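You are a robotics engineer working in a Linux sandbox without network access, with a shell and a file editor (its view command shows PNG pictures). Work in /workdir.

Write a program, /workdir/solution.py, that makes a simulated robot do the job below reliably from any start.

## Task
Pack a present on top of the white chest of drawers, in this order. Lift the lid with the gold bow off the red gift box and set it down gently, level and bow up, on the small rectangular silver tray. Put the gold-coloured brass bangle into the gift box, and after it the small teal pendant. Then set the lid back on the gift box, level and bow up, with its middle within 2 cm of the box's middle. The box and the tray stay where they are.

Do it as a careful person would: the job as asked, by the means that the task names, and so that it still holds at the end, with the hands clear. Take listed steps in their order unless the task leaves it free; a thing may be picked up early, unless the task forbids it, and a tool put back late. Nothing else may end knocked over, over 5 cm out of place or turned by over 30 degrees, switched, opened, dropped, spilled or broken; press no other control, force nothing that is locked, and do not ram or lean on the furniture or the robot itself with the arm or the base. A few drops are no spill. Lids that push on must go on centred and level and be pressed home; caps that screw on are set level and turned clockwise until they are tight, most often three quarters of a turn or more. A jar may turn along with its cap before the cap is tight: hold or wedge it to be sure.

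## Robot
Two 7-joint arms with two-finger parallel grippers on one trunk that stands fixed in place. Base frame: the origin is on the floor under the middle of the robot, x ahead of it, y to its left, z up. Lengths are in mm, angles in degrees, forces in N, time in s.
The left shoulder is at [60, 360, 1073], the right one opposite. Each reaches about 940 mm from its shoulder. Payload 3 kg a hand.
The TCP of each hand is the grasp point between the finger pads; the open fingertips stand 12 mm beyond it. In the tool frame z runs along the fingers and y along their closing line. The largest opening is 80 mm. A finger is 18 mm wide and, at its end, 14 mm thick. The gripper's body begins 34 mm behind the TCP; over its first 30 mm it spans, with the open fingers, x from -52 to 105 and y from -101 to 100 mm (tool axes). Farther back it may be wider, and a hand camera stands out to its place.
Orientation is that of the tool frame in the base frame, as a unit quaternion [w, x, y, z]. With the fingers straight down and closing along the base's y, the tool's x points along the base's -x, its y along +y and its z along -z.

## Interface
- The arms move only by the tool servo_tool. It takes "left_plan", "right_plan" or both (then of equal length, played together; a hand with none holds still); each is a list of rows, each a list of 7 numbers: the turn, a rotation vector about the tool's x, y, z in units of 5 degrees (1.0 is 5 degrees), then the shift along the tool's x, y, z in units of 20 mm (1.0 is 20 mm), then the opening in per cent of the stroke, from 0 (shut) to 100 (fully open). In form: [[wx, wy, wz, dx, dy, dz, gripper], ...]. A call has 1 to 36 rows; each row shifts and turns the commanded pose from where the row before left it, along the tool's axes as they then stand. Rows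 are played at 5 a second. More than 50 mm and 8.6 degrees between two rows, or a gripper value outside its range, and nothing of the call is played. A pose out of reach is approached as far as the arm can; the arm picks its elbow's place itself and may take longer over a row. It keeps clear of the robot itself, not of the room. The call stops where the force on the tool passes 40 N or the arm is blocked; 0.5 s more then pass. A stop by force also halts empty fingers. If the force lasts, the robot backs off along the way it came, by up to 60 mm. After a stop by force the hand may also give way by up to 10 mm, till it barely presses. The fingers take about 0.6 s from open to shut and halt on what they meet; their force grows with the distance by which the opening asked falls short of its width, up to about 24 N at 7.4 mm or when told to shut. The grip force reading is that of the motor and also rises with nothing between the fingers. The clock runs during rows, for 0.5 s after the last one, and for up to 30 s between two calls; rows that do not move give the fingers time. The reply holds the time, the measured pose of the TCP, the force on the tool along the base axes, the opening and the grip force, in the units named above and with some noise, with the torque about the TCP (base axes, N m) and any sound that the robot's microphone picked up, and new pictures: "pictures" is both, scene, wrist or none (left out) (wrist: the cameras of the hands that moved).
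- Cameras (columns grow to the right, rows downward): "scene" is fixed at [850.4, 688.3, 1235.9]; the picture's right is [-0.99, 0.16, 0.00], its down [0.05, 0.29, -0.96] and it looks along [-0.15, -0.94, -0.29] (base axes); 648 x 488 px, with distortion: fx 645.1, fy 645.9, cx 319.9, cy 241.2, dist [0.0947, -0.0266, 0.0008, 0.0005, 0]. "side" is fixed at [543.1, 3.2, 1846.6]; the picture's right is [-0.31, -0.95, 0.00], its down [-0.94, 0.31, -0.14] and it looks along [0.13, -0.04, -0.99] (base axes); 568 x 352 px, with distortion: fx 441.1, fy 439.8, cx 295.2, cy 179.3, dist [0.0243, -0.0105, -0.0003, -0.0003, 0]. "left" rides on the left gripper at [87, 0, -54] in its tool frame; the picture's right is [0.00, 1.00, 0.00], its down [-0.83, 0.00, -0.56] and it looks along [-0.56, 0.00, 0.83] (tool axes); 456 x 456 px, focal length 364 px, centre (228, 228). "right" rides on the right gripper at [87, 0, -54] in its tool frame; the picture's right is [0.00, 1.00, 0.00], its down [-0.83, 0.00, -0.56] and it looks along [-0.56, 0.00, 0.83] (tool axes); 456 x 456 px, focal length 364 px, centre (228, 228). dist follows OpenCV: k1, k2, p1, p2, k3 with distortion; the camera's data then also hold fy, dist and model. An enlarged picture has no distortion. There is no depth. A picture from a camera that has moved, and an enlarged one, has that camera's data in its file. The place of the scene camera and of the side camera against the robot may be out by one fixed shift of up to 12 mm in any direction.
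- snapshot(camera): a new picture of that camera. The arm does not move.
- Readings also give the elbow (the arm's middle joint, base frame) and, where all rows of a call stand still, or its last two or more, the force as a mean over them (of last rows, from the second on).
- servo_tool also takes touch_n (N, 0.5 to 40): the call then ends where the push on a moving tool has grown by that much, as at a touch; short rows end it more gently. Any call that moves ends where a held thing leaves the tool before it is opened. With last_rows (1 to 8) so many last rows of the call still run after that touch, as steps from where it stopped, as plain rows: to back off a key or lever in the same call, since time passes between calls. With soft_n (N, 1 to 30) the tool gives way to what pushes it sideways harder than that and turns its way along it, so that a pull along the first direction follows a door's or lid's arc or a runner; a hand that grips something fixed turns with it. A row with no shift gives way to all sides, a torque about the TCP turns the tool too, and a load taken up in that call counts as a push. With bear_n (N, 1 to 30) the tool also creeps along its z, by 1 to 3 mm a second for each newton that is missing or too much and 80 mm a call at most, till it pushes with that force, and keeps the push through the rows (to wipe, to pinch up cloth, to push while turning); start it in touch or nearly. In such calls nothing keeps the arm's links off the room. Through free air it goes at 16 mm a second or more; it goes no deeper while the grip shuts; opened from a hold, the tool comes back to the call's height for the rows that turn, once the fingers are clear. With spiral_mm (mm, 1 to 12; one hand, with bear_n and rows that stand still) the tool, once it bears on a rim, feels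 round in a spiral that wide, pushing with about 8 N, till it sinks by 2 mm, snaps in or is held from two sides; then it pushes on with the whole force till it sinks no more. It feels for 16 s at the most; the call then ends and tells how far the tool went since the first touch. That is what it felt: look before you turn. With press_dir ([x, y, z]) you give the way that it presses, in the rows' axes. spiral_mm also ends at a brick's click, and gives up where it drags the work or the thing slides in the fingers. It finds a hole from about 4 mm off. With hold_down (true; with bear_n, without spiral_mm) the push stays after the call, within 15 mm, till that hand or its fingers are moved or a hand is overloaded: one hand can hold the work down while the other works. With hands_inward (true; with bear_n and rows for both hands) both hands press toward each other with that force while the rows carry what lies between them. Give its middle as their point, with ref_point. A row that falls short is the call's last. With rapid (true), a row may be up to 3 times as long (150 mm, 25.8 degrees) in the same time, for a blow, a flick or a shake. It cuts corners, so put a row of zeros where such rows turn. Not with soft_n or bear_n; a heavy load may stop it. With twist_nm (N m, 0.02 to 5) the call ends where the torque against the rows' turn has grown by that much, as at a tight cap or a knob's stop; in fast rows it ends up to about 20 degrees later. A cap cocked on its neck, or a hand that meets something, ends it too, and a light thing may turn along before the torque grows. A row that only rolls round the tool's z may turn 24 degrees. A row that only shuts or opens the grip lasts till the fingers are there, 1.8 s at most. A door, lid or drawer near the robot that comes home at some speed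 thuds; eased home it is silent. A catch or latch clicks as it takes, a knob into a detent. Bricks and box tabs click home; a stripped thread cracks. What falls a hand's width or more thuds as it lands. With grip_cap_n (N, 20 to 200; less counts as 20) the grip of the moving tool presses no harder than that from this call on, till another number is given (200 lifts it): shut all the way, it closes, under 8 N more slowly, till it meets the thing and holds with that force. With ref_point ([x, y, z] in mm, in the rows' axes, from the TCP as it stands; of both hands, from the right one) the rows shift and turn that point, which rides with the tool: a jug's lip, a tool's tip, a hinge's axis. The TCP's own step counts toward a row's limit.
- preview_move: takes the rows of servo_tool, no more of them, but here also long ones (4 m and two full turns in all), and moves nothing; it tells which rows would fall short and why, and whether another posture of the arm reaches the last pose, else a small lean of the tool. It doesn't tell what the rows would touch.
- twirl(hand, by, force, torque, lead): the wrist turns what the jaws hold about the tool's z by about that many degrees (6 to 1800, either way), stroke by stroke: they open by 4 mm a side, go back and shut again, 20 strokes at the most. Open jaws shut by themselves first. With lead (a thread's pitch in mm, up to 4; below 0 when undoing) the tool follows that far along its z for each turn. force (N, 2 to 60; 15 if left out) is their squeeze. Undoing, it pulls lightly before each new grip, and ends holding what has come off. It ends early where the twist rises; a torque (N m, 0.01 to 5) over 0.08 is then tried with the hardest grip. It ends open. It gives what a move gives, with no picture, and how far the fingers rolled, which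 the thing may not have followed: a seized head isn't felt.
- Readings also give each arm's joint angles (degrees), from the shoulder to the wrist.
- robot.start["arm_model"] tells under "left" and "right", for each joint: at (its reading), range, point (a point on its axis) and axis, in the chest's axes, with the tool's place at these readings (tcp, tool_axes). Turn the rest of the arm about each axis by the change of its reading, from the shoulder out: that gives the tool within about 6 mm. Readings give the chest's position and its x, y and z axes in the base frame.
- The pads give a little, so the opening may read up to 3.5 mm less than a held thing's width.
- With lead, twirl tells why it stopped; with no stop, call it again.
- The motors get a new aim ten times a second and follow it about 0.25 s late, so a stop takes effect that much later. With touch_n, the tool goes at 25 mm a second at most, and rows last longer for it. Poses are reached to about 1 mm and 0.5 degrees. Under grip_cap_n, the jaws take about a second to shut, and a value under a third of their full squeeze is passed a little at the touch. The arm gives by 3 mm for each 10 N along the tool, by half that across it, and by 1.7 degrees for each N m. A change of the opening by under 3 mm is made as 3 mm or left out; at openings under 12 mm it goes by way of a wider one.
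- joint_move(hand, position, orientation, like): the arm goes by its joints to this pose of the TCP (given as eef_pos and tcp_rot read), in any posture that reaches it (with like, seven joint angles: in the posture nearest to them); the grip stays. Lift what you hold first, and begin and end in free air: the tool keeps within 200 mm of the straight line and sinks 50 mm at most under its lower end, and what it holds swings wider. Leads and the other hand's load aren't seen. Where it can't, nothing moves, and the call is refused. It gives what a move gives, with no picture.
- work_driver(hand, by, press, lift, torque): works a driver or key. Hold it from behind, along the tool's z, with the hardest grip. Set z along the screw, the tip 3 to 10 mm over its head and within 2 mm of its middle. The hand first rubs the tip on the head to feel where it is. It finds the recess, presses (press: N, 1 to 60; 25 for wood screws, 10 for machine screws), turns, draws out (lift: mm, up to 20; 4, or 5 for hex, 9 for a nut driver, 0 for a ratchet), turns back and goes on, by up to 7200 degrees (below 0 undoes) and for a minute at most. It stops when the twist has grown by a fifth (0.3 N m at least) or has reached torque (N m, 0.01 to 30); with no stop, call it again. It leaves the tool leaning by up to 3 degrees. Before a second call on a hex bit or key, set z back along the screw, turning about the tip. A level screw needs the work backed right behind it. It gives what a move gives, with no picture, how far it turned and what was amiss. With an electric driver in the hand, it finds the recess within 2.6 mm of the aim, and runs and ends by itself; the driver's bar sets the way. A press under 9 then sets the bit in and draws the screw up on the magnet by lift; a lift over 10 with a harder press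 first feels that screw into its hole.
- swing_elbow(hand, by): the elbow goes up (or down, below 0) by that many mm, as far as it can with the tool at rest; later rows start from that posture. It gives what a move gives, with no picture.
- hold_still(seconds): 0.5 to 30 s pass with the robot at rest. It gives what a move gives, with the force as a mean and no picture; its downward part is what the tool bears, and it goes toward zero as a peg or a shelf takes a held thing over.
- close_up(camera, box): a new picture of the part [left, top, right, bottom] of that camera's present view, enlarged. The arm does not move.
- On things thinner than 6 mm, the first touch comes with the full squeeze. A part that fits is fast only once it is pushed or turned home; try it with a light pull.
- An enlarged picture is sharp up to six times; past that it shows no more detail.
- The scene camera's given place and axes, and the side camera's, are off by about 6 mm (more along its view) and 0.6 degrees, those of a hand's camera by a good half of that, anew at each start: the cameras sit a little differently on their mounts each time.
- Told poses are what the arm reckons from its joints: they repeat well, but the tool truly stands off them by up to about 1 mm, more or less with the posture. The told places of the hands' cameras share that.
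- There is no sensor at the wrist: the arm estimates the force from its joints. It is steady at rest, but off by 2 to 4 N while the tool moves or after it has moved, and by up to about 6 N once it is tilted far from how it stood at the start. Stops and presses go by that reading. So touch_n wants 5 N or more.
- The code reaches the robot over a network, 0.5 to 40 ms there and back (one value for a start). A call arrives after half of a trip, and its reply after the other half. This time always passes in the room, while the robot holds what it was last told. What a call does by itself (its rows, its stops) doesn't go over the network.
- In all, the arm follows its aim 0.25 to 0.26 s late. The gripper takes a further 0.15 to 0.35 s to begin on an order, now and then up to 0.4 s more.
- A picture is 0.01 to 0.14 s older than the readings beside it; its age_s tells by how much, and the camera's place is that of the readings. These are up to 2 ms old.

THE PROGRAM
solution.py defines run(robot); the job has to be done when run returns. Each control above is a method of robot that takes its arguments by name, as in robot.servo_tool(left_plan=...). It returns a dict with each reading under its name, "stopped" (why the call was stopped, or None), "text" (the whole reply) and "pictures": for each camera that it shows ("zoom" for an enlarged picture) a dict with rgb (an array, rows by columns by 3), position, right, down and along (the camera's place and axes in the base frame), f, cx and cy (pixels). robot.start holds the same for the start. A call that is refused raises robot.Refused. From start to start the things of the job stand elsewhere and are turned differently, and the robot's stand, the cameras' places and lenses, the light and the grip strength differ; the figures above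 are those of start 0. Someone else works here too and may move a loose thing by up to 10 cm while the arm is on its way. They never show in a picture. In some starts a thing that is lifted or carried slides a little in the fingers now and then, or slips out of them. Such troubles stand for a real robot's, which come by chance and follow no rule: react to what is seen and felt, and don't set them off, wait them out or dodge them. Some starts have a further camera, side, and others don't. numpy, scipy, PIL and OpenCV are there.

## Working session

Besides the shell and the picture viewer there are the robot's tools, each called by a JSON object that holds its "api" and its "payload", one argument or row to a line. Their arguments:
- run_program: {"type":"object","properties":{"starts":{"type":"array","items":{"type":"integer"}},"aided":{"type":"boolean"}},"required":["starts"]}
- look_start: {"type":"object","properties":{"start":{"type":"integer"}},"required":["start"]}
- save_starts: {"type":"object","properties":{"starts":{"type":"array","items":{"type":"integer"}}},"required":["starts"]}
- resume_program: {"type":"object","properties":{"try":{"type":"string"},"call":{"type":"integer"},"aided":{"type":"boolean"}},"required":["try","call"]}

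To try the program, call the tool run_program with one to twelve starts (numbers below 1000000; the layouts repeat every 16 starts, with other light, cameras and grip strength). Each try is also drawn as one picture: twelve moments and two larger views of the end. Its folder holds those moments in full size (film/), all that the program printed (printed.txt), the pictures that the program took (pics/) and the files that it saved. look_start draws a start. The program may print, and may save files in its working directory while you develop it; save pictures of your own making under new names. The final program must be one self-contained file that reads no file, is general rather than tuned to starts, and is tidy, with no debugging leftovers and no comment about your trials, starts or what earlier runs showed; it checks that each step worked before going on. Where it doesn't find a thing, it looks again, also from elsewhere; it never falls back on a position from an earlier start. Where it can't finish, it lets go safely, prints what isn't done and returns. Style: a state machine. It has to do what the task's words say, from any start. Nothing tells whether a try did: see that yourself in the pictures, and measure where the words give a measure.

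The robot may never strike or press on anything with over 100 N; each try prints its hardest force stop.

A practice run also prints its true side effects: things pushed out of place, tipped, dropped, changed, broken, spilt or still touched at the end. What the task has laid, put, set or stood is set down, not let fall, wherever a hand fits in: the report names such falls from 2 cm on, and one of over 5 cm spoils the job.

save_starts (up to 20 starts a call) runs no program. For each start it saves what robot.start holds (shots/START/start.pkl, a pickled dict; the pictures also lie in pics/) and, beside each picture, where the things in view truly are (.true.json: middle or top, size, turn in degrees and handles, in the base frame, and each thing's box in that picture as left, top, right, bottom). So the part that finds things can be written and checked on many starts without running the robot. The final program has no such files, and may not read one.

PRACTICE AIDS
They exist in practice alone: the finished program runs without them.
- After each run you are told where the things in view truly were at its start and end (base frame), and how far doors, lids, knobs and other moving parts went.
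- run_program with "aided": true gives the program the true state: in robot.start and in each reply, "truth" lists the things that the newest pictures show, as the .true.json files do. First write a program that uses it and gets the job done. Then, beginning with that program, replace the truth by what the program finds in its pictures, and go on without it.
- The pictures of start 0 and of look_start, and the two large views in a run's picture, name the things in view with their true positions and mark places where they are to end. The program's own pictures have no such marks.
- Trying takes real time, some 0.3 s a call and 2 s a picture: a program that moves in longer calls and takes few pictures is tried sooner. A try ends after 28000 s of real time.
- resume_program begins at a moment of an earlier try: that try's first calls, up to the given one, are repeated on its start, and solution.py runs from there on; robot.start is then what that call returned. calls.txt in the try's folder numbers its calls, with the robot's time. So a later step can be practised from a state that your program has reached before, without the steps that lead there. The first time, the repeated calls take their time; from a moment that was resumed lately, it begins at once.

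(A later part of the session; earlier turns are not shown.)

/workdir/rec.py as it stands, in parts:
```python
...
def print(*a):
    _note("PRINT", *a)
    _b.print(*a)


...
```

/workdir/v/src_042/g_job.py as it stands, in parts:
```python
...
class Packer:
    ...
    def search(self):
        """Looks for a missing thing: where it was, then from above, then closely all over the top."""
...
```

{"api": "run_program", "payload": {
  "starts": [177,178,179,180,181,182,183,184,185,186,187,188]
}}

```text
start 177: the program ran to its end; ended at 333 s after 191 calls; force stops 0; side effects: none; picture: runs/043_start177/film.png
truly, at the start (base frame, mm): box lid middle [907.0, -75.0, 892.0], turned 180.0 degrees; silver tray top [644.0, 74.0, 864.0], turned -37.0 degrees; brass bangle middle [984.0, -263.0, 868.0], turned 80.0 degrees; gift box middle [907.0, -75.0, 876.0], turned 180.0 degrees; teal resin pendant middle [620.0, -223.0, 863.0], turned 162.0 degrees; kitchen scale tare button middle [634.0, 225.0, 879.0], slid to -0.0 (shut 0.0, open 2.0); kitchen scale middle [720.0, 280.0, 869.0], turned -90.0 degrees; silver display tray middle [644.0, 74.0, 864.0], turned -37.0 degrees; bottom left small parts cabinet drawer middle [965.0, 95.0, 1160.0], slid to 0.0 (shut 0.0, open 125.0); middle left small parts cabinet drawer middle [965.0, 95.0, 1257.0], slid to 0.0 (shut 0.0, open 125.0); bottom second small parts cabinet drawer middle [965.0, -2.0, 1160.0], slid to 0.0 (shut 0.0, open 125.0); rubber stamp middle [779.0, -300.0, 899.0], turned -90.0 degrees; middle second small parts cabinet drawer middle [965.0, -2.0, 1257.0], slid to 0.0 (shut 0.0, open 125.0); top left small parts cabinet drawer middle [965.0, 95.0, 1354.0], slid to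 0.0 (shut 0.0, open 125.0); order card middle [970.0, 200.0, 860.0], turned 180.0 degrees; ink pad middle [829.0, -420.0, 868.0], turned -90.0 degrees
truly, at the end (base frame, mm): box lid middle [907.0, -76.0, 892.0], turned 179.0 degrees; silver tray top [644.0, 74.0, 864.0], turned -37.0 degrees; brass bangle middle [910.0, -76.0, 872.0], turned 85.0 degrees; gift box middle [907.0, -76.0, 876.0], turned 180.0 degrees; teal resin pendant middle [905.0, -78.0, 867.0], turned 113.0 degrees; kitchen scale tare button middle [634.0, 225.0, 879.0], slid to -0.0 (shut 0.0, open 2.0); kitchen scale middle [720.0, 280.0, 869.0], turned -90.0 degrees; rubber stamp middle [779.0, -300.0, 899.0], turned -90.0 degrees; ink pad middle [829.0, -420.0, 868.0], turned -90.0 degrees; pencil middle [933.0, -424.0, 949.0], turned -29.0 degrees; pen middle [936.0, -455.0, 935.0], turned 29.0 degrees
truly, parts that move: kitchen scale tare button slides from 0 (shut) to 2 (open) mm: -0 at the start, -0 to -0 on the way, -0 at the end; bottom left small parts cabinet drawer slides from 0 (shut) to 125 (open) mm: 0 at the start, 0 to 0 on the way, 0 at the end; middle left small parts cabinet drawer slides from 0 (shut) to 125 (open) mm: 0 at the start, 0 to 0 on the way, 0 at the end; bottom second small parts cabinet drawer slides from 0 (shut) to 125 (open) mm: 0 at the start, 0 to 0 on the way, 0 at the end; middle second small parts cabinet drawer slides from 0 (shut) to 125 (open) mm: 0 at the start, 0 to 0 on the way, 0 at the end; top left small parts cabinet drawer slides from 0 (shut) to 125 (open) mm: 0 at the start, 0 to 0 on the way, 0 at the end; bottom right small parts cabinet drawer slides from 0 (shut) to 125 (open) mm: 0 at the start, 0 to 0 on the way, 0 at the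 end; middle right small parts cabinet drawer slides from 0 (shut) to 125 (open) mm: 0 at the start, 0 to 0 on the way, 0 at the end
The present is packed.

start 178: the program ran to its end; ended at 210 s after 132 calls; force stops 0; side effects: none; picture: runs/043_start178/film.png
truly, at the start (base frame, mm): box lid middle [836.0, -25.0, 892.0], turned -180.0 degrees; silver tray top [683.0, 119.0, 864.0], turned -23.0 degrees; brass bangle middle [811.0, -250.0, 868.0], turned 14.0 degrees; gift box middle [836.0, -25.0, 876.0], turned -180.0 degrees; teal resin pendant middle [653.0, -174.0, 863.0], turned -12.0 degrees; rubber stamp middle [707.0, -250.0, 899.0], turned -90.0 degrees; kitchen scale tare button middle [584.0, 275.0, 879.0], slid to -0.0 (shut 0.0, open 2.0); ink pad middle [757.0, -370.0, 868.0], turned -90.0 degrees; silver display tray middle [683.0, 119.0, 864.0], turned -23.0 degrees; kitchen scale middle [670.0, 330.0, 869.0], turned -90.0 degrees; pencil middle [883.0, -374.0, 949.0], turned -29.0 degrees; bottom right small parts cabinet drawer middle [915.0, -145.0, 1160.0], slid to 0.0 (shut 0.0, open 125.0); pen middle [886.0, -405.0, 935.0], turned 29.0 degrees; bottom left small parts cabinet drawer middle [915.0, 146.0, 1160.0], slid to 0.0 (shut 0.0, open 125.0); middle right small parts cabinet drawer middle [915.0, -145.0, 1257.0], slid to 0.0 (shut 0.0, open 125.0); marker pen middle [913.0, -373.0, 931.0], turned 17.0 degrees
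truly, at the end (base frame, mm): box lid middle [837.0, -27.0, 892.0], turned -179.0 degrees; silver tray top [683.0, 119.0, 864.0], turned -23.0 degrees; brass bangle middle [842.0, -25.0, 872.0], turned 70.0 degrees; gift box middle [838.0, -27.0, 876.0], turned -179.0 degrees; teal resin pendant middle [837.0, -22.0, 867.0], turned 43.0 degrees; kitchen scale middle [670.0, 330.0, 869.0], turned -90.0 degrees; kitchen scale tare button middle [584.0, 275.0, 879.0], slid to -0.0 (shut 0.0, open 2.0); ink pad middle [757.0, -370.0, 868.0], turned -90.0 degrees; rubber stamp middle [707.0, -250.0, 899.0], turned -90.0 degrees; pencil middle [883.0, -374.0, 949.0], turned -29.0 degrees; pen middle [886.0, -405.0, 935.0], turned 29.0 degrees; pen middle [909.0, -418.0, 935.0], turned 91.0 degrees; marker pen middle [913.0, -373.0, 931.0], turned 17.0 degrees; pencil middle [938.0, -405.0, 949.0], turned 150.0 degrees; pen pot middle [911.0, -390.0, 909.0], turned -90.0 degrees; pen middle [935.0, -376.0, 935.0], turned -152.0 degrees
truly, parts that move: kitchen scale tare button slides from 0 (shut) to 2 (open) mm: -0 at the start, -0 to -0 on the way, -0 at the end; bottom right small parts cabinet drawer slides from 0 (shut) to 125 (open) mm: 0 at the start, 0 to 0 on the way, 0 at the end; bottom left small parts cabinet drawer slides from 0 (shut) to 125 (open) mm: 0 at the start, 0 to 0 on the way, 0 at the end; middle right small parts cabinet drawer slides from 0 (shut) to 125 (open) mm: 0 at the start, 0 to 0 on the way, 0 at the end; middle left small parts cabinet drawer slides from 0 (shut) to 125 (open) mm: 0 at the start, 0 to 0 on the way, 0 at the end; top left small parts cabinet drawer slides from 0 (shut) to 125 (open) mm: 0 at the start, 0 to 0 on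 the way, 0 at the end; top right small parts cabinet drawer slides from 0 (shut) to 125 (open) mm: 0 at the start, 0 to 0 on the way, 0 at the end; middle second small parts cabinet drawer slides from 0 (shut) to 125 (open) mm: 0 at the start, 0 to 0 on the way, 0 at the end
The present is packed.

start 179: the program ran to its end; ended at 198 s after 124 calls; force stops 0; side effects: none; picture: runs/043_start179/film.png
truly, at the start (base frame, mm): box lid middle [799.0, -73.0, 892.0], turned 180.0 degrees; silver tray top [749.0, 65.0, 864.0], turned -170.0 degrees; brass bangle middle [834.0, -181.0, 868.0], turned -166.0 degrees; gift box middle [799.0, -73.0, 876.0], turned 180.0 degrees; teal resin pendant middle [668.0, -106.0, 863.0], turned -39.0 degrees; kitchen scale tare button middle [634.0, 175.0, 879.0], slid to -0.0 (shut 0.0, open 2.0); rubber stamp middle [670.0, -298.0, 899.0], turned -90.0 degrees; kitchen scale middle [720.0, 230.0, 869.0], turned -90.0 degrees; silver display tray middle [749.0, 65.0, 864.0], turned -170.0 degrees; ink pad middle [720.0, -418.0, 868.0], turned -90.0 degrees
truly, at the end (base frame, mm): box lid middle [800.0, -70.0, 892.0], turned -178.0 degrees; silver tray top [749.0, 65.0, 864.0], turned -170.0 degrees; brass bangle middle [803.0, -73.0, 872.0], turned 167.0 degrees; gift box middle [800.0, -70.0, 876.0], turned -178.0 degrees; teal resin pendant middle [806.0, -71.0, 867.0], turned -75.0 degrees; ink pad middle [720.0, -418.0, 868.0], turned -90.0 degrees; rubber stamp middle [670.0, -298.0, 899.0], turned -90.0 degrees; kitchen scale middle [720.0, 230.0, 869.0], turned -90.0 degrees; kitchen scale tare button middle [634.0, 175.0, 879.0], slid to -0.0 (shut 0.0, open 2.0)
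truly, parts that move: kitchen scale tare button slides from 0 (shut) to 2 (open) mm: -0 at the start, -0 to -0 on the way, -0 at the end; bottom right small parts cabinet drawer slides from 0 (shut) to 125 (open) mm: 0 at the start, 0 to 0 on the way, 0 at the end; middle right small parts cabinet drawer slides from 0 (shut) to 125 (open) mm: 0 at the start, 0 to 0 on the way, 0 at the end; bottom third small parts cabinet drawer slides from 0 (shut) to 125 (open) mm: 0 at the start, 0 to 0 on the way, 0 at the end; middle third small parts cabinet drawer slides from 0 (shut) to 125 (open) mm: 0 at the start, 0 to 0 on the way, 0 at the end; middle left small parts cabinet drawer slides from 0 (shut) to 125 (open) mm: 0 at the start, 0 to 0 on the way, 0 at the end; bottom left small parts cabinet drawer slides from 0 (shut) to 125 (open) mm: 0 at the start, 0 to 0 on the way, 0 at the end; top left small parts cabinet drawer slides from 0 (shut) to 125 (open) mm: 0 at the start, 0 to 0 on the way, 0 at the end
The present is packed.

start 180: the program ran to its end; ended at 221 s after 131 calls; force stops 0; side effects: none; picture: runs/043_start180/film.png
truly, at the start (base frame, mm): box lid middle [799.0, 13.0, 892.0], turned 180.0 degrees; silver tray top [669.0, 15.0, 864.0], turned 172.0 degrees; brass bangle middle [770.0, -165.0, 868.0], turned 148.0 degrees; gift box middle [799.0, 13.0, 876.0], turned 180.0 degrees; teal resin pendant middle [687.0, 123.0, 863.0], turned 5.0 degrees; kitchen scale tare button middle [634.0, 275.0, 879.0], slid to -0.0 (shut 0.0, open 2.0); rubber stamp middle [670.0, -212.0, 899.0], turned -90.0 degrees; kitchen scale middle [720.0, 330.0, 869.0], turned -90.0 degrees; ink pad middle [720.0, -332.0,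 868.0], turned -90.0 degrees; silver display tray middle [669.0, 15.0, 864.0], turned 172.0 degrees; bottom left small parts cabinet drawer middle [965.0, 145.0, 1160.0], slid to 0.0 (shut 0.0, open 125.0); middle left small parts cabinet drawer middle [965.0, 145.0, 1257.0], slid to 0.0 (shut 0.0, open 125.0)
truly, at the end (base frame, mm): box lid middle [799.0, 13.0, 892.0], turned -178.0 degrees; silver tray top [669.0, 15.0, 864.0], turned 172.0 degrees; brass bangle middle [797.0, 17.0, 872.0], turned -179.0 degrees; gift box middle [799.0, 13.0, 876.0], turned -178.0 degrees; teal resin pendant middle [795.0, 13.0, 867.0], turned 85.0 degrees; kitchen scale tare button middle [634.0, 275.0, 879.0], slid to -0.0 (shut 0.0, open 2.0); ink pad middle [720.0, -332.0, 868.0], turned -90.0 degrees; kitchen scale middle [720.0, 330.0, 869.0], turned -90.0 degrees; rubber stamp middle [670.0, -212.0, 899.0], turned -90.0 degrees; pencil middle [933.0, -374.0, 949.0], turned -29.0 degrees; pen middle [936.0, -405.0, 935.0], turned 29.0 degrees
truly, parts that move: kitchen scale tare button slides from 0 (shut) to 2 (open) mm: -0 at the start, -0 to -0 on the way, -0 at the end; bottom left small parts cabinet drawer slides from 0 (shut) to 125 (open) mm: 0 at the start, 0 to 0 on the way, 0 at the end; middle left small parts cabinet drawer slides from 0 (shut) to 125 (open) mm: 0 at the start, 0 to 0 on the way, 0 at the end; bottom right small parts cabinet drawer slides from 0 (shut) to 125 (open) mm: 0 at the start, 0 to 0 on the way, 0 at the end; middle right small parts cabinet drawer slides from 0 (shut) to 125 (open) mm: 0 at the start, 0 to 0 on the way, 0 at the end; middle second small parts cabinet drawer slides from 0 (shut) to 125 (open) mm: 0 at the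 start, 0 to 0 on the way, 0 at the end; bottom second small parts cabinet drawer slides from 0 (shut) to 125 (open) mm: 0 at the start, 0 to 0 on the way, 0 at the end; top second small parts cabinet drawer slides from 0 (shut) to 125 (open) mm: 0 at the start, 0 to 0 on the way, 0 at the end
The present is packed.

start 181: the program ran to its end; ended at 203 s after 124 calls; force stops 0; side effects: none; picture: runs/043_start181/film.png
truly, at the start (base frame, mm): box lid middle [849.0, 10.0, 892.0], turned -180.0 degrees; silver tray top [704.0, 122.0, 864.0], turned 171.0 degrees; brass bangle middle [653.0, -27.0, 868.0], turned -62.0 degrees; gift box middle [849.0, 10.0, 876.0], turned 180.0 degrees; teal resin pendant middle [733.0, -119.0, 863.0], turned -165.0 degrees; kitchen scale tare button middle [684.0, 275.0, 879.0], slid to -0.0 (shut 0.0, open 2.0); kitchen scale middle [770.0, 330.0, 869.0], turned -90.0 degrees; rubber stamp middle [720.0, -215.0, 899.0], turned -90.0 degrees; silver display tray middle [704.0, 122.0, 864.0], turned 171.0 degrees; ink pad middle [770.0, -335.0, 868.0], turned -90.0 degrees; bottom right small parts cabinet drawer middle [1015.0, -145.0, 1160.0], slid to 0.0 (shut 0.0, open 125.0); middle right small parts cabinet drawer middle [1015.0, -145.0, 1257.0], slid to 0.0 (shut 0.0, open 125.0); copper jump ring middle [971.0, -39.0, 1230.0], turned -180.0 degrees; bottom third small parts cabinet drawer middle [1015.0, -48.0, 1160.0], slid to 0.0 (shut 0.0, open 125.0); middle third small parts cabinet drawer middle [1015.0, -48.0, 1257.0], slid to 0.0 (shut 0.0, open 125.0); bottom left small parts cabinet drawer middle [1015.0, 146.0, 1160.0], slid to 0.0 (shut 0.0, open 125.0)
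truly, at the end (base frame, mm): box lid middle [848.0, 12.0, 892.0], turned 179.0 degrees; silver tray top [704.0, 122.0, 864.0], turned 171.0 degrees; brass bangle middle [849.0, 9.0, 872.0], turned -77.0 degrees; gift box middle [849.0, 11.0, 876.0], turned 180.0 degrees; teal resin pendant middle [849.0, 7.0, 867.0], turned -148.0 degrees; kitchen scale tare button middle [684.0, 275.0, 879.0], slid to -0.0 (shut 0.0, open 2.0); ink pad middle [770.0, -335.0, 868.0], turned -90.0 degrees; kitchen scale middle [770.0, 330.0, 869.0], turned -90.0 degrees; rubber stamp middle [720.0, -215.0, 899.0], turned -90.0 degrees
truly, parts that move: kitchen scale tare button slides from 0 (shut) to 2 (open) mm: -0 at the start, -0 to -0 on the way, -0 at the end; bottom right small parts cabinet drawer slides from 0 (shut) to 125 (open) mm: 0 at the start, 0 to 0 on the way, 0 at the end; middle right small parts cabinet drawer slides from 0 (shut) to 125 (open) mm: 0 at the start, 0 to 0 on the way, 0 at the end; bottom third small parts cabinet drawer slides from 0 (shut) to 125 (open) mm: 0 at the start, 0 to 0 on the way, 0 at the end; middle third small parts cabinet drawer slides from 0 (shut) to 125 (open) mm: 0 at the start, 0 to 0 on the way, 0 at the end; bottom left small parts cabinet drawer slides from 0 (shut) to 125 (open) mm: 0 at the start, 0 to 0 on the way, 0 at the end; middle left small parts cabinet drawer slides from 0 (shut) to 125 (open) mm: 0 at the start, 0 to 0 on the way, 0 at the end; top left small parts cabinet drawer slides from 0 (shut) to 125 (open) mm: 0 at the start, 0 to 0 on the way, 0 at the end
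The present is packed.

start 182: the program ran to its end; ended at 258 s after 154 calls; force stops 0; side effects: none; picture: runs/043_start182/film.png
truly, at the start (base frame, mm): box lid middle [807.0, -25.0, 892.0], turned 180.0 degrees; silver tray top [889.0, 117.0, 864.0], turned 101.0 degrees; brass bangle middle [937.0, -270.0, 868.0], turned -102.0 degrees; gift box middle [807.0, -25.0, 876.0], turned 180.0 degrees; teal resin pendant middle [630.0, 21.0, 863.0], turned 42.0 degrees; bottom right small parts cabinet drawer middle [915.0, -145.0, 1160.0], slid to 0.0 (shut 0.0, open 125.0); rubber stamp middle [679.0, -250.0, 899.0], turned -90.0 degrees; middle right small parts cabinet drawer middle [915.0, -145.0, 1257.0], slid to 0.0 (shut 0.0, open 125.0); bottom left small parts cabinet drawer middle [915.0, 146.0, 1160.0], slid to 0.0 (shut 0.0, open 125.0); kitchen scale tare button middle [584.0, 275.0, 879.0], slid to -0.0 (shut 0.0, open 2.0); middle left small parts cabinet drawer middle [915.0, 146.0, 1257.0], slid to 0.0 (shut 0.0, open 125.0); bottom second small parts cabinet drawer middle [915.0, 49.0, 1160.0], slid to 0.0 (shut 0.0, open 125.0); top right small parts cabinet drawer middle [915.0, -145.0, 1354.0], slid to 0.0 (shut 0.0, open 125.0); kitchen scale middle [670.0, 330.0, 869.0], turned -90.0 degrees; middle second small parts cabinet drawer middle [915.0, 49.0, 1257.0], slid to 0.0 (shut 0.0, open 125.0); bottom third small parts cabinet drawer middle [915.0, -48.0, 1160.0], slid to 0.0 (shut 0.0, open 125.0)
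truly, at the end (base frame, mm): box lid middle [807.0, -25.0, 892.0], turned 180.0 degrees; silver tray top [889.0, 117.0, 864.0], turned 101.0 degrees; brass bangle middle [805.0, -24.0, 872.0], turned -56.0 degrees; gift box middle [807.0, -25.0, 876.0], turned -180.0 degrees; teal resin pendant middle [801.0, -23.0, 867.0], turned 76.0 degrees; kitchen scale middle [670.0, 330.0, 869.0], turned -90.0 degrees; kitchen scale tare button middle [584.0, 275.0, 879.0], slid to -0.0 (shut 0.0, open 2.0); ink pad middle [729.0, -370.0, 868.0], turned -90.0 degrees; rubber stamp middle [679.0, -250.0, 899.0], turned -90.0 degrees; pencil middle [883.0, -374.0, 949.0], turned -29.0 degrees; pen middle [886.0, -405.0, 935.0], turned 29.0 degrees; pen middle [909.0, -418.0, 935.0], turned 91.0 degrees; marker pen middle [913.0, -373.0, 931.0], turned 17.0 degrees; pencil middle [938.0, -405.0, 949.0], turned 150.0 degrees; pen pot middle [911.0, -390.0, 909.0], turned -90.0 degrees; pen middle [935.0, -376.0, 935.0], turned -152.0 degrees
truly, parts that move: bottom right small parts cabinet drawer slides from 0 (shut) to 125 (open) mm: 0 at the start, 0 to 0 on the way, 0 at the end; middle right small parts cabinet drawer slides from 0 (shut) to 125 (open) mm: 0 at the start, 0 to 0 on the way, 0 at the end; bottom left small parts cabinet drawer slides from 0 (shut) to 125 (open) mm: 0 at the start, 0 to 0 on the way, 0 at the end; kitchen scale tare button slides from 0 (shut) to 2 (open) mm: -0 at the start, -0 to -0 on the way, -0 at the end; middle left small parts cabinet drawer slides from 0 (shut) to 125 (open) mm: 0 at the start, 0 to 0 on the way, 0 at the end; bottom second small parts cabinet drawer slides from 0 (shut) to 125 (open) mm: 0 at the start, 0 to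 0 on the way, 0 at the end; top right small parts cabinet drawer slides from 0 (shut) to 125 (open) mm: 0 at the start, 0 to 0 on the way, 0 at the end; middle second small parts cabinet drawer slides from 0 (shut) to 125 (open) mm: 0 at the start, 0 to 0 on the way, 0 at the end
The present is packed.

start 183: the program ran to its end; ended at 215 s after 128 calls; force stops 0; side effects: none; picture: runs/043_start183/film.png
truly, at the start (base frame, mm): box lid middle [853.0, -125.0, 892.0], turned -180.0 degrees; silver tray top [675.0, -78.0, 864.0], turned -5.0 degrees; brass bangle middle [856.0, -277.0, 868.0], turned 55.0 degrees; gift box middle [853.0, -125.0, 876.0], turned -180.0 degrees; teal resin pendant middle [633.0, -179.0, 863.0], turned -166.0 degrees; kitchen scale tare button middle [634.0, 175.0, 879.0], slid to -0.0 (shut 0.0, open 2.0); kitchen scale middle [720.0, 230.0, 869.0], turned -90.0 degrees; silver display tray middle [675.0, -78.0, 864.0], turned -5.0 degrees; bottom left small parts cabinet drawer middle [965.0, 45.0, 1160.0], slid to 0.0 (shut 0.0, open 125.0); middle left small parts cabinet drawer middle [965.0, 45.0, 1257.0], slid to 0.0 (shut 0.0, open 125.0); bottom second small parts cabinet drawer middle [965.0, -51.0, 1160.0], slid to 0.0 (shut 0.0, open 125.0); middle second small parts cabinet drawer middle [965.0, -51.0, 1257.0], slid to 0.0 (shut 0.0, open 125.0); rubber stamp middle [724.0, -350.0, 899.0], turned -90.0 degrees; order card middle [970.0, 150.0, 860.0], turned -180.0 degrees; top left small parts cabinet drawer middle [965.0, 45.0, 1354.0], slid to 0.0 (shut 0.0, open 125.0); bottom third small parts cabinet drawer middle [965.0, -148.0, 1160.0], slid to 0.0 (shut 0.0, open 125.0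)
truly, at the end (base frame, mm): box lid middle [853.0, -126.0, 892.0], turned -178.0 degrees; silver tray top [675.0, -78.0, 864.0], turned -5.0 degrees; brass bangle middle [851.0, -125.0, 872.0], turned 101.0 degrees; gift box middle [853.0, -126.0, 876.0], turned -178.0 degrees; teal resin pendant middle [848.0, -128.0, 867.0], turned 159.0 degrees; rubber stamp middle [724.0, -350.0, 899.0], turned -90.0 degrees; ink pad middle [774.0, -470.0, 868.0], turned -90.0 degrees; kitchen scale middle [720.0, 230.0, 869.0], turned -90.0 degrees; kitchen scale tare button middle [634.0, 175.0, 879.0], slid to -0.0 (shut 0.0, open 2.0); pencil middle [933.0, -474.0, 949.0], turned -29.0 degrees; pen middle [936.0, -505.0, 935.0], turned 29.0 degrees
truly, parts that move: kitchen scale tare button slides from 0 (shut) to 2 (open) mm: -0 at the start, -0 to -0 on the way, -0 at the end; bottom left small parts cabinet drawer slides from 0 (shut) to 125 (open) mm: 0 at the start, 0 to 0 on the way, 0 at the end; middle left small parts cabinet drawer slides from 0 (shut) to 125 (open) mm: 0 at the start, 0 to 0 on the way, 0 at the end; bottom second small parts cabinet drawer slides from 0 (shut) to 125 (open) mm: 0 at the start, 0 to 0 on the way, 0 at the end; middle second small parts cabinet drawer slides from 0 (shut) to 125 (open) mm: 0 at the start, 0 to 0 on the way, 0 at the end; top left small parts cabinet drawer slides from 0 (shut) to 125 (open) mm: 0 at the start, 0 to 0 on the way, 0 at the end; bottom third small parts cabinet drawer slides from 0 (shut) to 125 (open) mm: 0 at the start, 0 to 0 on the way, 0 at the end; bottom right small parts cabinet drawer slides from 0 (shut) to 125 (open) mm: 0 at the start, 0 to 0 on the way, 0 at the end
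The present is packed.

start 184: the program ran to its end; ended at 278 s after 166 calls; force stops 0; side effects: none; picture: runs/043_start184/film.png
truly, at the start (base frame, mm): box lid middle [906.0, -75.0, 892.0], turned 180.0 degrees; silver tray top [773.0, 36.0, 864.0], turned 113.0 degrees; brass bangle middle [699.0, -156.0, 868.0], turned -146.0 degrees; gift box middle [906.0, -75.0, 876.0], turned 180.0 degrees; teal resin pendant middle [595.0, -45.0, 863.0], turned 125.0 degrees; kitchen scale tare button middle [634.0, 225.0, 879.0], slid to -0.0 (shut 0.0, open 2.0); kitchen scale middle [720.0, 280.0, 869.0], turned -90.0 degrees; silver display tray middle [773.0, 36.0, 864.0], turned 113.0 degrees; bottom left small parts cabinet drawer middle [965.0, 96.0, 1160.0], slid to 0.0 (shut 0.0, open 125.0); middle left small parts cabinet drawer middle [965.0, 96.0, 1257.0], slid to 0.0 (shut 0.0, open 125.0); rubber stamp middle [777.0, -300.0, 899.0], turned -90.0 degrees; bottom second small parts cabinet drawer middle [965.0, -1.0, 1160.0], slid to 0.0 (shut 0.0, open 125.0); middle second small parts cabinet drawer middle [965.0, -1.0, 1257.0], slid to 0.0 (shut 0.0, open 125.0); order card middle [970.0, 200.0, 860.0], turned -180.0 degrees; top left small parts cabinet drawer middle [965.0, 96.0, 1354.0], slid to 0.0 (shut 0.0, open 125.0); bottom right small parts cabinet drawer middle [965.0, -196.0, 1160.0], slid to 0.0 (shut 0.0, open 125.0)
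truly, at the end (base frame, mm): box lid middle [907.0, -76.0, 892.0], turned 180.0 degrees; silver tray top [773.0, 36.0, 864.0], turned 113.0 degrees; brass bangle middle [909.0, -75.0, 872.0], turned -151.0 degrees; gift box middle [906.0, -76.0, 876.0], turned 180.0 degrees; teal resin pendant middle [905.0, -76.0, 867.0], turned 127.0 degrees; kitchen scale tare button middle [634.0, 225.0, 879.0], slid to -0.0 (shut 0.0, open 2.0); kitchen scale middle [720.0, 280.0, 869.0], turned -90.0 degrees; rubber stamp middle [777.0, -300.0, 899.0], turned -90.0 degrees; ink pad middle [827.0, -420.0, 868.0], turned -90.0 degrees; pencil middle [933.0, -424.0, 949.0], turned -29.0 degrees; pen middle [936.0, -455.0, 935.0], turned 29.0 degrees
truly, parts that move: kitchen scale tare button slides from 0 (shut) to 2 (open) mm: -0 at the start, -0 to -0 on the way, -0 at the end; bottom left small parts cabinet drawer slides from 0 (shut) to 125 (open) mm: 0 at the start, 0 to 0 on the way, 0 at the end; middle left small parts cabinet drawer slides from 0 (shut) to 125 (open) mm: 0 at the start, 0 to 0 on the way, 0 at the end; bottom second small parts cabinet drawer slides from 0 (shut) to 125 (open) mm: 0 at the start, 0 to 0 on the way, 0 at the end; middle second small parts cabinet drawer slides from 0 (shut) to 125 (open) mm: 0 at the start, 0 to 0 on the way, 0 at the end; top left small parts cabinet drawer slides from 0 (shut) to 125 (open) mm: 0 at the start, 0 to 0 on the way, 0 at the end; bottom right small parts cabinet drawer slides from 0 (shut) to 125 (open) mm: 0 at the start, 0 to 0 on the way, 0 at the end; middle right small parts cabinet drawer slides from 0 (shut) to 125 (open) mm: 0 at the start, 0 to 0 on the way, 0 at the end
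The present is packed.

start 185: the program ran to its end; ended at 230 s after 140 calls; force stops 0; side effects: none; picture: runs/043_start185/film.png
truly, at the start (base frame, mm): box lid middle [749.0, 31.0, 892.0], turned 180.0 degrees; silver tray top [664.0, 163.0, 864.0], turned 8.0 degrees; brass bangle middle [931.0, -103.0, 868.0], turned -39.0 degrees; gift box middle [749.0, 31.0, 876.0], turned 180.0 degrees; teal resin pendant middle [616.0, 40.0, 863.0], turned 103.0 degrees; kitchen scale tare button middle [584.0, 275.0, 879.0], slid to -0.0 (shut 0.0, open 2.0); rubber stamp middle [620.0, -194.0, 899.0], turned -90.0 degrees; kitchen scale middle [670.0, 330.0, 869.0], turned -90.0 degrees; ink pad middle [670.0, -314.0, 868.0], turned -90.0 degrees; silver display tray middle [664.0, 163.0, 864.0], turned 8.0 degrees; bottom left small parts cabinet drawer middle [915.0, 145.0, 1160.0], slid to 0.0 (shut 0.0, open 125.0); middle left small parts cabinet drawer middle [915.0, 145.0, 1257.0], slid to 0.0 (shut 0.0, open 125.0); bottom right small parts cabinet drawer middle [915.0, -146.0, 1160.0], slid to 0.0 (shut 0.0, open 125.0); middle right small parts cabinet drawer middle [915.0, -146.0, 1257.0], slid to 0.0 (shut 0.0, open 125.0); bottom second small parts cabinet drawer middle [915.0, 48.0, 1160.0], slid to 0.0 (shut 0.0, open 125.0); bottom third small parts cabinet drawer middle [915.0, -49.0, 1160.0], slid to 0.0 (shut 0.0, open 125.0)
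truly, at the end (base frame, mm): box lid middle [748.0, 31.0, 892.0], turned -178.0 degrees; silver tray top [664.0, 163.0, 864.0], turned 8.0 degrees; brass bangle middle [753.0, 30.0, 872.0], turned -38.0 degrees; gift box middle [749.0, 31.0, 876.0], turned -178.0 degrees; teal resin pendant middle [748.0, 31.0, 867.0], turned 87.0 degrees; kitchen scale middle [670.0, 330.0, 869.0], turned -90.0 degrees; kitchen scale tare button middle [584.0, 275.0, 879.0], slid to -0.0 (shut 0.0, open 2.0); ink pad middle [670.0, -314.0, 868.0], turned -90.0 degrees; rubber stamp middle [620.0, -194.0, 899.0], turned -90.0 degrees; pencil middle [883.0, -374.0, 949.0], turned -29.0 degrees; pen middle [886.0, -405.0, 935.0], turned 29.0 degrees; pen middle [909.0, -418.0, 935.0], turned 91.0 degrees; silver display tray middle [664.0, 163.0, 864.0], turned 8.0 degrees; marker pen middle [913.0, -373.0, 931.0], turned 17.0 degrees; pencil middle [938.0, -406.0, 949.0], turned 150.0 degrees; pen pot middle [910.0, -390.0, 909.0], turned -90.0 degrees
truly, parts that move: kitchen scale tare button slides from 0 (shut) to 2 (open) mm: -0 at the start, -0 to -0 on the way, -0 at the end; bottom left small parts cabinet drawer slides from 0 (shut) to 125 (open) mm: 0 at the start, 0 to 0 on the way, 0 at the end; middle left small parts cabinet drawer slides from 0 (shut) to 125 (open) mm: 0 at the start, 0 to 0 on the way, 0 at the end; bottom right small parts cabinet drawer slides from 0 (shut) to 125 (open) mm: 0 at the start, 0 to 0 on the way, 0 at the end; middle right small parts cabinet drawer slides from 0 (shut) to 125 (open) mm: 0 at the start, 0 to 0 on the way, 0 at the end; bottom second small parts cabinet drawer slides from 0 (shut) to 125 (open) mm: 0 at the start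, 0 to 0 on the way, 0 at the end; bottom third small parts cabinet drawer slides from 0 (shut) to 125 (open) mm: 0 at the start, 0 to 0 on the way, 0 at the end; top left small parts cabinet drawer slides from 0 (shut) to 125 (open) mm: 0 at the start, 0 to 0 on the way, 0 at the end
The present is packed.

start 186: the program ran to its end; ended at 213 s after 128 calls; force stops 0; side effects: none; picture: runs/043_start186/film.png
truly, at the start (base frame, mm): box lid middle [868.0, -75.0, 892.0], turned -180.0 degrees; silver tray top [798.0, 132.0, 864.0], turned 179.0 degrees; brass bangle middle [634.0, -285.0, 868.0], turned 151.0 degrees; gift box middle [868.0, -75.0, 876.0], turned -180.0 degrees; teal resin pendant middle [694.0, 39.0, 863.0], turned 146.0 degrees; kitchen scale tare button middle [634.0, 225.0, 879.0], slid to -0.0 (shut 0.0, open 2.0); rubber stamp middle [739.0, -300.0, 899.0], turned -90.0 degrees; kitchen scale middle [720.0, 280.0, 869.0], turned -90.0 degrees; silver display tray middle [798.0, 132.0, 864.0], turned 179.0 degrees; bottom left small parts cabinet drawer middle [965.0, 96.0, 1160.0], slid to 0.0 (shut 0.0, open 125.0); ink pad middle [789.0, -420.0, 868.0], turned -90.0 degrees; middle left small parts cabinet drawer middle [965.0, 96.0, 1257.0], slid to 0.0 (shut 0.0, open 125.0); bottom second small parts cabinet drawer middle [965.0, -1.0, 1160.0], slid to 0.0 (shut 0.0, open 125.0); middle second small parts cabinet drawer middle [965.0, -1.0, 1257.0], slid to 0.0 (shut 0.0, open 125.0); pencil middle [933.0, -424.0, 949.0], turned -29.0 degrees; bottom third small parts cabinet drawer middle [965.0, -98.0, 1160.0], slid to 0.0 (shut 0.0, open 125.0)
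truly, at the end (base frame, mm): box lid middle [866.0, -74.0, 892.0], turned 179.0 degrees; silver tray top [798.0, 132.0, 864.0], turned 179.0 degrees; brass bangle middle [866.0, -71.0, 872.0], turned 159.0 degrees; gift box middle [867.0, -75.0, 876.0], turned 179.0 degrees; teal resin pendant middle [863.0, -73.0, 867.0], turned 123.0 degrees; rubber stamp middle [739.0, -300.0, 899.0], turned -90.0 degrees; ink pad middle [789.0, -420.0, 868.0], turned -90.0 degrees; kitchen scale tare button middle [634.0, 225.0, 879.0], slid to -0.0 (shut 0.0, open 2.0); kitchen scale middle [720.0, 280.0, 869.0], turned -90.0 degrees; pencil middle [933.0, -424.0, 949.0], turned -29.0 degrees; pen middle [936.0, -455.0, 935.0], turned 29.0 degrees
truly, parts that move: kitchen scale tare button slides from 0 (shut) to 2 (open) mm: -0 at the start, -0 to -0 on the way, -0 at the end; bottom left small parts cabinet drawer slides from 0 (shut) to 125 (open) mm: 0 at the start, 0 to 0 on the way, 0 at the end; middle left small parts cabinet drawer slides from 0 (shut) to 125 (open) mm: 0 at the start, 0 to 0 on the way, 0 at the end; bottom second small parts cabinet drawer slides from 0 (shut) to 125 (open) mm: 0 at the start, 0 to 0 on the way, 0 at the end; middle second small parts cabinet drawer slides from 0 (shut) to 125 (open) mm: 0 at the start, 0 to 0 on the way, 0 at the end; bottom third small parts cabinet drawer slides from 0 (shut) to 125 (open) mm: 0 at the start, 0 to 0 on the way, 0 at the end; bottom right small parts cabinet drawer slides from 0 (shut) to 125 (open) mm: 0 at the start, 0 to 0 on the way, 0 at the end; middle right small parts cabinet drawer slides from 0 (shut) to 125 (open) mm: 0 at the start, 0 to 0 on the way, 0 at the end
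The present is packed.

start 187: the program ran to its end; ended at 237 s after 147 calls; force stops 0; side effects: none; picture: runs/043_start187/film.png
truly, at the start (base frame, mm): box lid middle [799.0, -23.0, 892.0], turned 180.0 degrees; silver tray top [873.0, 98.0, 864.0], turned -171.0 degrees; brass bangle middle [890.0, -223.0, 868.0], turned 72.0 degrees; gift box middle [799.0, -23.0, 876.0], turned 180.0 degrees; teal resin pendant middle [662.0, 37.0, 863.0], turned 101.0 degrees; rubber stamp middle [670.0, -248.0, 899.0], turned -90.0 degrees; kitchen scale tare button middle [634.0, 225.0, 879.0], slid to -0.0 (shut 0.0, open 2.0); silver hook clasp middle [927.0, 102.0, 1230.0], turned -100.0 degrees; kitchen scale middle [720.0, 280.0, 869.0], turned -90.0 degrees; ink pad middle [720.0, -368.0, 868.0], turned -90.0 degrees; bottom left small parts cabinet drawer middle [965.0, 95.0, 1160.0], slid to 0.0 (shut 0.0, open 125.0); middle left small parts cabinet drawer middle [965.0, 95.0, 1257.0], slid to 0.0 (shut 0.0, open 125.0); bottom second small parts cabinet drawer middle [965.0, -2.0, 1160.0], slid to 0.0 (shut 0.0, open 125.0); middle second small parts cabinet drawer middle [965.0, -2.0, 1257.0], slid to 0.0 (shut 0.0, open 125.0); bottom right small parts cabinet drawer middle [965.0, -196.0, 1160.0], slid to 0.0 (shut 0.0, open 125.0); middle right small parts cabinet drawer middle [965.0, -196.0, 1257.0], slid to 0.0 (shut 0.0, open 125.0)
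truly, at the end (base frame, mm): box lid middle [800.0, -26.0, 892.0], turned -178.0 degrees; silver tray top [873.0, 98.0, 864.0], turned -171.0 degrees; brass bangle middle [798.0, -27.0, 872.0], turned 75.0 degrees; gift box middle [800.0, -26.0, 876.0], turned -178.0 degrees; teal resin pendant middle [793.0, -28.0, 867.0], turned 95.0 degrees; ink pad middle [720.0, -368.0, 868.0], turned -90.0 degrees; rubber stamp middle [670.0, -248.0, 899.0], turned -90.0 degrees; kitchen scale tare button middle [634.0, 225.0, 879.0], slid to -0.0 (shut 0.0, open 2.0); kitchen scale middle [720.0, 280.0, 869.0], turned -90.0 degrees; pencil middle [933.0, -424.0, 949.0], turned -29.0 degrees; pen middle [936.0, -455.0, 935.0], turned 29.0 degrees
truly, parts that move: kitchen scale tare button slides from 0 (shut) to 2 (open) mm: -0 at the start, -0 to -0 on the way, -0 at the end; bottom left small parts cabinet drawer slides from 0 (shut) to 125 (open) mm: 0 at the start, 0 to 0 on the way, 0 at the end; middle left small parts cabinet drawer slides from 0 (shut) to 125 (open) mm: 0 at the start, 0 to 0 on the way, 0 at the end; bottom second small parts cabinet drawer slides from 0 (shut) to 125 (open) mm: 0 at the start, 0 to 0 on the way, 0 at the end; middle second small parts cabinet drawer slides from 0 (shut) to 125 (open) mm: 0 at the start, 0 to 0 on the way, 0 at the end; bottom right small parts cabinet drawer slides from 0 (shut) to 125 (open) mm: 0 at the start, 0 to 0 on the way, 0 at the end; middle right small parts cabinet drawer slides from 0 (shut) to 125 (open) mm: 0 at the start, 0 to 0 on the way, 0 at the end; bottom third small parts cabinet drawer slides from 0 (shut) to 125 (open) mm: 0 at the start, 0 to 0 on the way, 0 at the end
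The present is packed.

start 188: the program ran to its end; ended at 205 s after 129 calls; force stops 0; side effects: none; picture: runs/043_start188/film.png
truly, at the start (base frame, mm): box lid middle [820.0, -25.0, 892.0], turned 180.0 degrees; silver tray top [730.0, 165.0, 864.0], turned 177.0 degrees; brass bangle middle [588.0, -105.0, 868.0], turned -130.0 degrees; gift box middle [820.0, -25.0, 876.0], turned 180.0 degrees; teal resin pendant middle [940.0, -170.0, 863.0], turned 34.0 degrees; kitchen scale tare button middle [584.0, 275.0, 879.0], slid to -0.0 (shut 0.0, open 2.0); rubber stamp middle [691.0, -250.0, 899.0], turned -90.0 degrees; kitchen scale middle [670.0, 330.0, 869.0], turned -90.0 degrees; silver display tray middle [730.0, 165.0, 864.0], turned 177.0 degrees; ink pad middle [741.0, -370.0, 868.0], turned -90.0 degrees; bottom right small parts cabinet drawer middle [915.0, -146.0, 1160.0], slid to 0.0 (shut 0.0, open 125.0); bottom left small parts cabinet drawer middle [915.0, 145.0, 1160.0], slid to 0.0 (shut 0.0, open 125.0); middle right small parts cabinet drawer middle [915.0, -146.0, 1257.0], slid to 0.0 (shut 0.0, open 125.0); bottom second small parts cabinet drawer middle [915.0, 48.0, 1160.0], slid to 0.0 (shut 0.0, open 125.0); middle left small parts cabinet drawer middle [915.0, 145.0, 1257.0], slid to 0.0 (shut 0.0, open 125.0); pencil middle [883.0, -374.0, 949.0], turned -29.0 degrees
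truly, at the end (base frame, mm): box lid middle [821.0, -26.0, 892.0], turned -180.0 degrees; silver tray top [730.0, 165.0, 864.0], turned 177.0 degrees; brass bangle middle [821.0, -25.0, 872.0], turned -132.0 degrees; gift box middle [820.0, -26.0, 876.0], turned 180.0 degrees; teal resin pendant middle [817.0, -23.0, 867.0], turned 51.0 degrees; kitchen scale middle [670.0, 330.0, 869.0], turned -90.0 degrees; kitchen scale tare button middle [584.0, 275.0, 879.0], slid to -0.0 (shut 0.0, open 2.0); ink pad middle [741.0, -370.0, 868.0], turned -90.0 degrees; rubber stamp middle [691.0, -250.0, 899.0], turned -90.0 degrees; pencil middle [883.0, -374.0, 949.0], turned -29.0 degrees; pen middle [886.0, -405.0, 935.0], turned 29.0 degrees; pen middle [909.0, -418.0, 935.0], turned 91.0 degrees; marker pen middle [913.0, -373.0, 931.0], turned 17.0 degrees; pencil middle [938.0, -406.0, 949.0], turned 150.0 degrees; pen pot middle [910.0, -390.0, 909.0], turned -90.0 degrees; pen middle [935.0, -376.0, 935.0], turned -152.0 degrees
truly, parts that move: kitchen scale tare button slides from 0 (shut) to 2 (open) mm: -0 at the start, -0 to -0 on the way, -0 at the end; bottom right small parts cabinet drawer slides from 0 (shut) to 125 (open) mm: 0 at the start, 0 to 0 on the way, 0 at the end; bottom left small parts cabinet drawer slides from 0 (shut) to 125 (open) mm: 0 at the start, 0 to 0 on the way, 0 at the end; middle right small parts cabinet drawer slides from 0 (shut) to 125 (open) mm: 0 at the start, 0 to 0 on the way, 0 at the end; bottom second small parts cabinet drawer slides from 0 (shut) to 125 (open) mm: 0 at the start, 0 to 0 on the way, 0 at the end; middle left small parts cabinet drawer slides from 0 (shut) to 125 (open) mm: 0 at the start, 0 to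 0 on the way, 0 at the end; middle second small parts cabinet drawer slides from 0 (shut) to 125 (open) mm: 0 at the start, 0 to 0 on the way, 0 at the end; bottom third small parts cabinet drawer slides from 0 (shut) to 125 (open) mm: 0 at the start, 0 to 0 on the way, 0 at the end
The present is packed.
```

```bash
cd /workdir && cat st.sh; for r in runs/043_*; do echo -n "${r: -3}: "; ./st.sh $r | tr '\n' ' ' | cut -c1-700; echo; done; python3 - <<'EOF'
import glob,re
for f in sorted(glob.glob('runs/043_*/trace.txt')):
    out=[]
    for l in open(f):
        if 'clings' in l:
            z=float(re.search(r'at ([\d.]+)',l).group(1))
            fits=re.findall(r'\[[-\d.]+, [-\d.]+, ([-\d.]+)\] yaw \S+ tilt \S+ (\S+) ',l)
            b=max(fits,key=lambda t:float(t[1]))
            out.append('%s dz %.1f share %s'%(l.split()[1],z-float(b[0]),b[1]))
    print(f[-13:-10],out)
EOF
```

```text
#!/bin/bash
# one line of states
for d in "$@"; do echo "== $d $(grep '^      #' $d/trace.txt | tail -1 | awk '{print $1,$3}')"; grep -E '^(STATE|PRINT|Trace|[A-Za-z]*Error)' $d/trace.txt | sed -E 's/STATE //; s/ ([0-9])$/\1/; s/PRINT (.*)/[\1]/' | cut -c1-110 | tr '\n' ' ' | sed -E 's/choose[0-9] approach([0-9]) grasp[0-9] carry[0-9] set_down[0-9] check[0-9]/OK\1/g'; echo; done
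177: == runs/043_start177 #191 t=333 survey0 choose0 approach0 grasp0 pick_up0 leave_box0 carry0 set_down0 check0 choose0 approach1 draw_nearer1 choose1 approach1 draw_nearer1 choose1 approach1 grasp1 pick_up1 carry1 set_aside1 survey1 choose1 approach1 grasp1 pick_up1 carry1 set_down1 check1 choose1 approach2 choose2 approach2 grasp2 pick_up2 carry2 set_down2 check2 choose2 approach3 grasp3 pick_up3 carry3 set_down3 check3 choose3 finish3 [The present is packed.]  

178: == runs/043_start178 #132 t=210 survey0 choose0 approach0 grasp0 pick_up0 leave_box0 carry0 set_down0 check0 choose0 approach1 grasp1 pick_up1 carry1 set_down1 check1 choose1 approach2 grasp2 pick_up2 carry2 set_down2 check2 choose2 approach3 grasp3 pick_up3 carry3 set_down3 check3 choose3 finish3 [The present is packed.]  

179: == runs/043_start179 #124 t=198 survey0 choose0 approach0 grasp0 pick_up0 leave_box0 carry0 set_down0 check0 choose0 approach1 grasp1 pick_up1 carry1 set_down1 check1 choose1 approach2 grasp2 pick_up2 carry2 set_down2 check2 choose2 approach3 grasp3 pick_up3 carry3 set_down3 check3 choose3 finish3 [The present is packed.]  

180: == runs/043_start180 #131 t=221 survey0 choose0 approach0 grasp0 pick_up0 leave_box0 carry0 set_down0 check0 choose0 approach1 grasp1 pick_up1 carry1 set_down1 check1 choose1 approach2 grasp2 pick_up2 carry2 set_down2 check2 choose2 approach3 grasp3 pick_up3 carry3 set_down3 check3 choose3 finish3 [The present is packed.]  

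181: == runs/043_start181 #124 t=203 survey0 choose0 approach0 grasp0 pick_up0 leave_box0 carry0 set_down0 check0 choose0 approach1 grasp1 pick_up1 carry1 set_down1 check1 choose1 approach2 grasp2 pick_up2 carry2 set_down2 check2 choose2 approach3 grasp3 pick_up3 carry3 set_down3 check3 choose3 finish3 [The present is packed.]  

182: == runs/043_start182 #154 t=258 survey0 choose0 approach0 grasp0 pick_up0 leave_box0 carry0 set_down0 check0 choose0 approach1 choose1 approach1 draw_nearer1 choose1 approach1 grasp1 pick_up1 carry1 set_down1 check1 choose1 approach2 grasp2 pick_up2 carry2 set_down2 check2 choose2 approach3 grasp3 pick_up3 carry3 set_down3 check3 choose3 finish3 [The present is packed.]  

183: == runs/043_start183 #128 t=215 survey0 choose0 approach0 grasp0 pick_up0 leave_box0 carry0 set_down0 check0 choose0 approach1 grasp1 pick_up1 carry1 set_down1 check1 choose1 approach2 grasp2 pick_up2 carry2 set_down2 check2 choose2 approach3 grasp3 pick_up3 carry3 set_down3 check3 choose3 finish3 [The present is packed.]  

184: == runs/043_start184 #166 t=278 survey0 choose0 approach0 grasp0 pick_up0 leave_box0 carry0 set_down0 check0 choose0 approach1 grasp1 pick_up1 carry1 set_aside1 survey1 choose1 approach1 grasp1 pick_up1 carry1 set_down1 check1 choose1 approach2 grasp2 pick_up2 carry2 set_down2 check2 choose2 approach3 grasp3 pick_up3 carry3 set_down3 check3 choose3 finish3 [The present is packed.]  

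185: == runs/043_start185 #140 t=230 survey0 choose0 approach0 grasp0 pick_up0 leave_box0 carry0 set_down0 check0 choose0 approach1 draw_nearer1 choose1 approach1 grasp1 pick_up1 carry1 set_down1 check1 choose1 approach2 choose2 approach2 grasp2 pick_up2 carry2 set_down2 check2 choose2 approach3 grasp3 pick_up3 carry3 set_down3 check3 choose3 finish3 [The present is packed.]  

186: == runs/043_start186 #128 t=213 survey0 choose0 approach0 grasp0 pick_up0 leave_box0 carry0 set_down0 check0 choose0 approach1 grasp1 pick_up1 carry1 set_down1 check1 choose1 approach2 grasp2 pick_up2 carry2 set_down2 check2 choose2 approach3 grasp3 pick_up3 carry3 set_down3 check3 choose3 finish3 [The present is packed.]  

187: == runs/043_start187 #147 t=237 survey0 choose0 approach0 grasp0 pick_up0 leave_box0 carry0 set_down0 check0 choose0 approach1 grasp1 pick_up1 carry1 set_down1 check1 choose1 approach2 search2 choose2 approach2 grasp2 pick_up2 carry2 set_down2 check2 choose2 approach3 grasp3 pick_up3 carry3 set_down3 check3 choose3 finish3 [The present is packed.]  

188: == runs/043_start188 #129 t=205 survey0 choose0 approach0 grasp0 pick_up0 leave_box0 carry0 set_down0 check0 choose0 approach1 grasp1 pick_up1 carry1 set_down1 check1 choose1 approach2 grasp2 pick_up2 carry2 set_down2 check2 choose2 approach3 grasp3 pick_up3 carry3 set_down3 check3 choose3 finish3 [The present is packed.]  

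177 ['False dz 19.3 share 0.98', 'False dz 3.0 share 0.44']
178 ['False dz 19.8 share 0.99', 'False dz 3.2 share 0.41']
179 ['False dz 20.6 share 0.95', 'False dz 5.4 share 0.40']
180 ['False dz 19.7 share 0.84', 'False dz 2.5 share 0.32']
181 ['False dz 19.5 share 0.93', 'False dz 0.7 share 0.30']
182 ['False dz 19.1 share 0.96', 'False dz 3.4 share 0.44']
183 ['False dz 20.3 share 0.97', 'False dz 4.8 share 0.34']
184 ['False dz 20.1 share 0.93', 'False dz 3.0 share 0.43']
185 ['False dz 19.7 share 0.97', 'False dz -14.9 share 0.19']
186 ['False dz 20.2 share 0.93', 'False dz 3.3 share 0.40']
187 ['False dz 19.8 share 0.94', 'False dz 0.4 share 0.35']
188 ['False dz 19.4 share 0.94', 'False dz 3.3 share 0.38']
```

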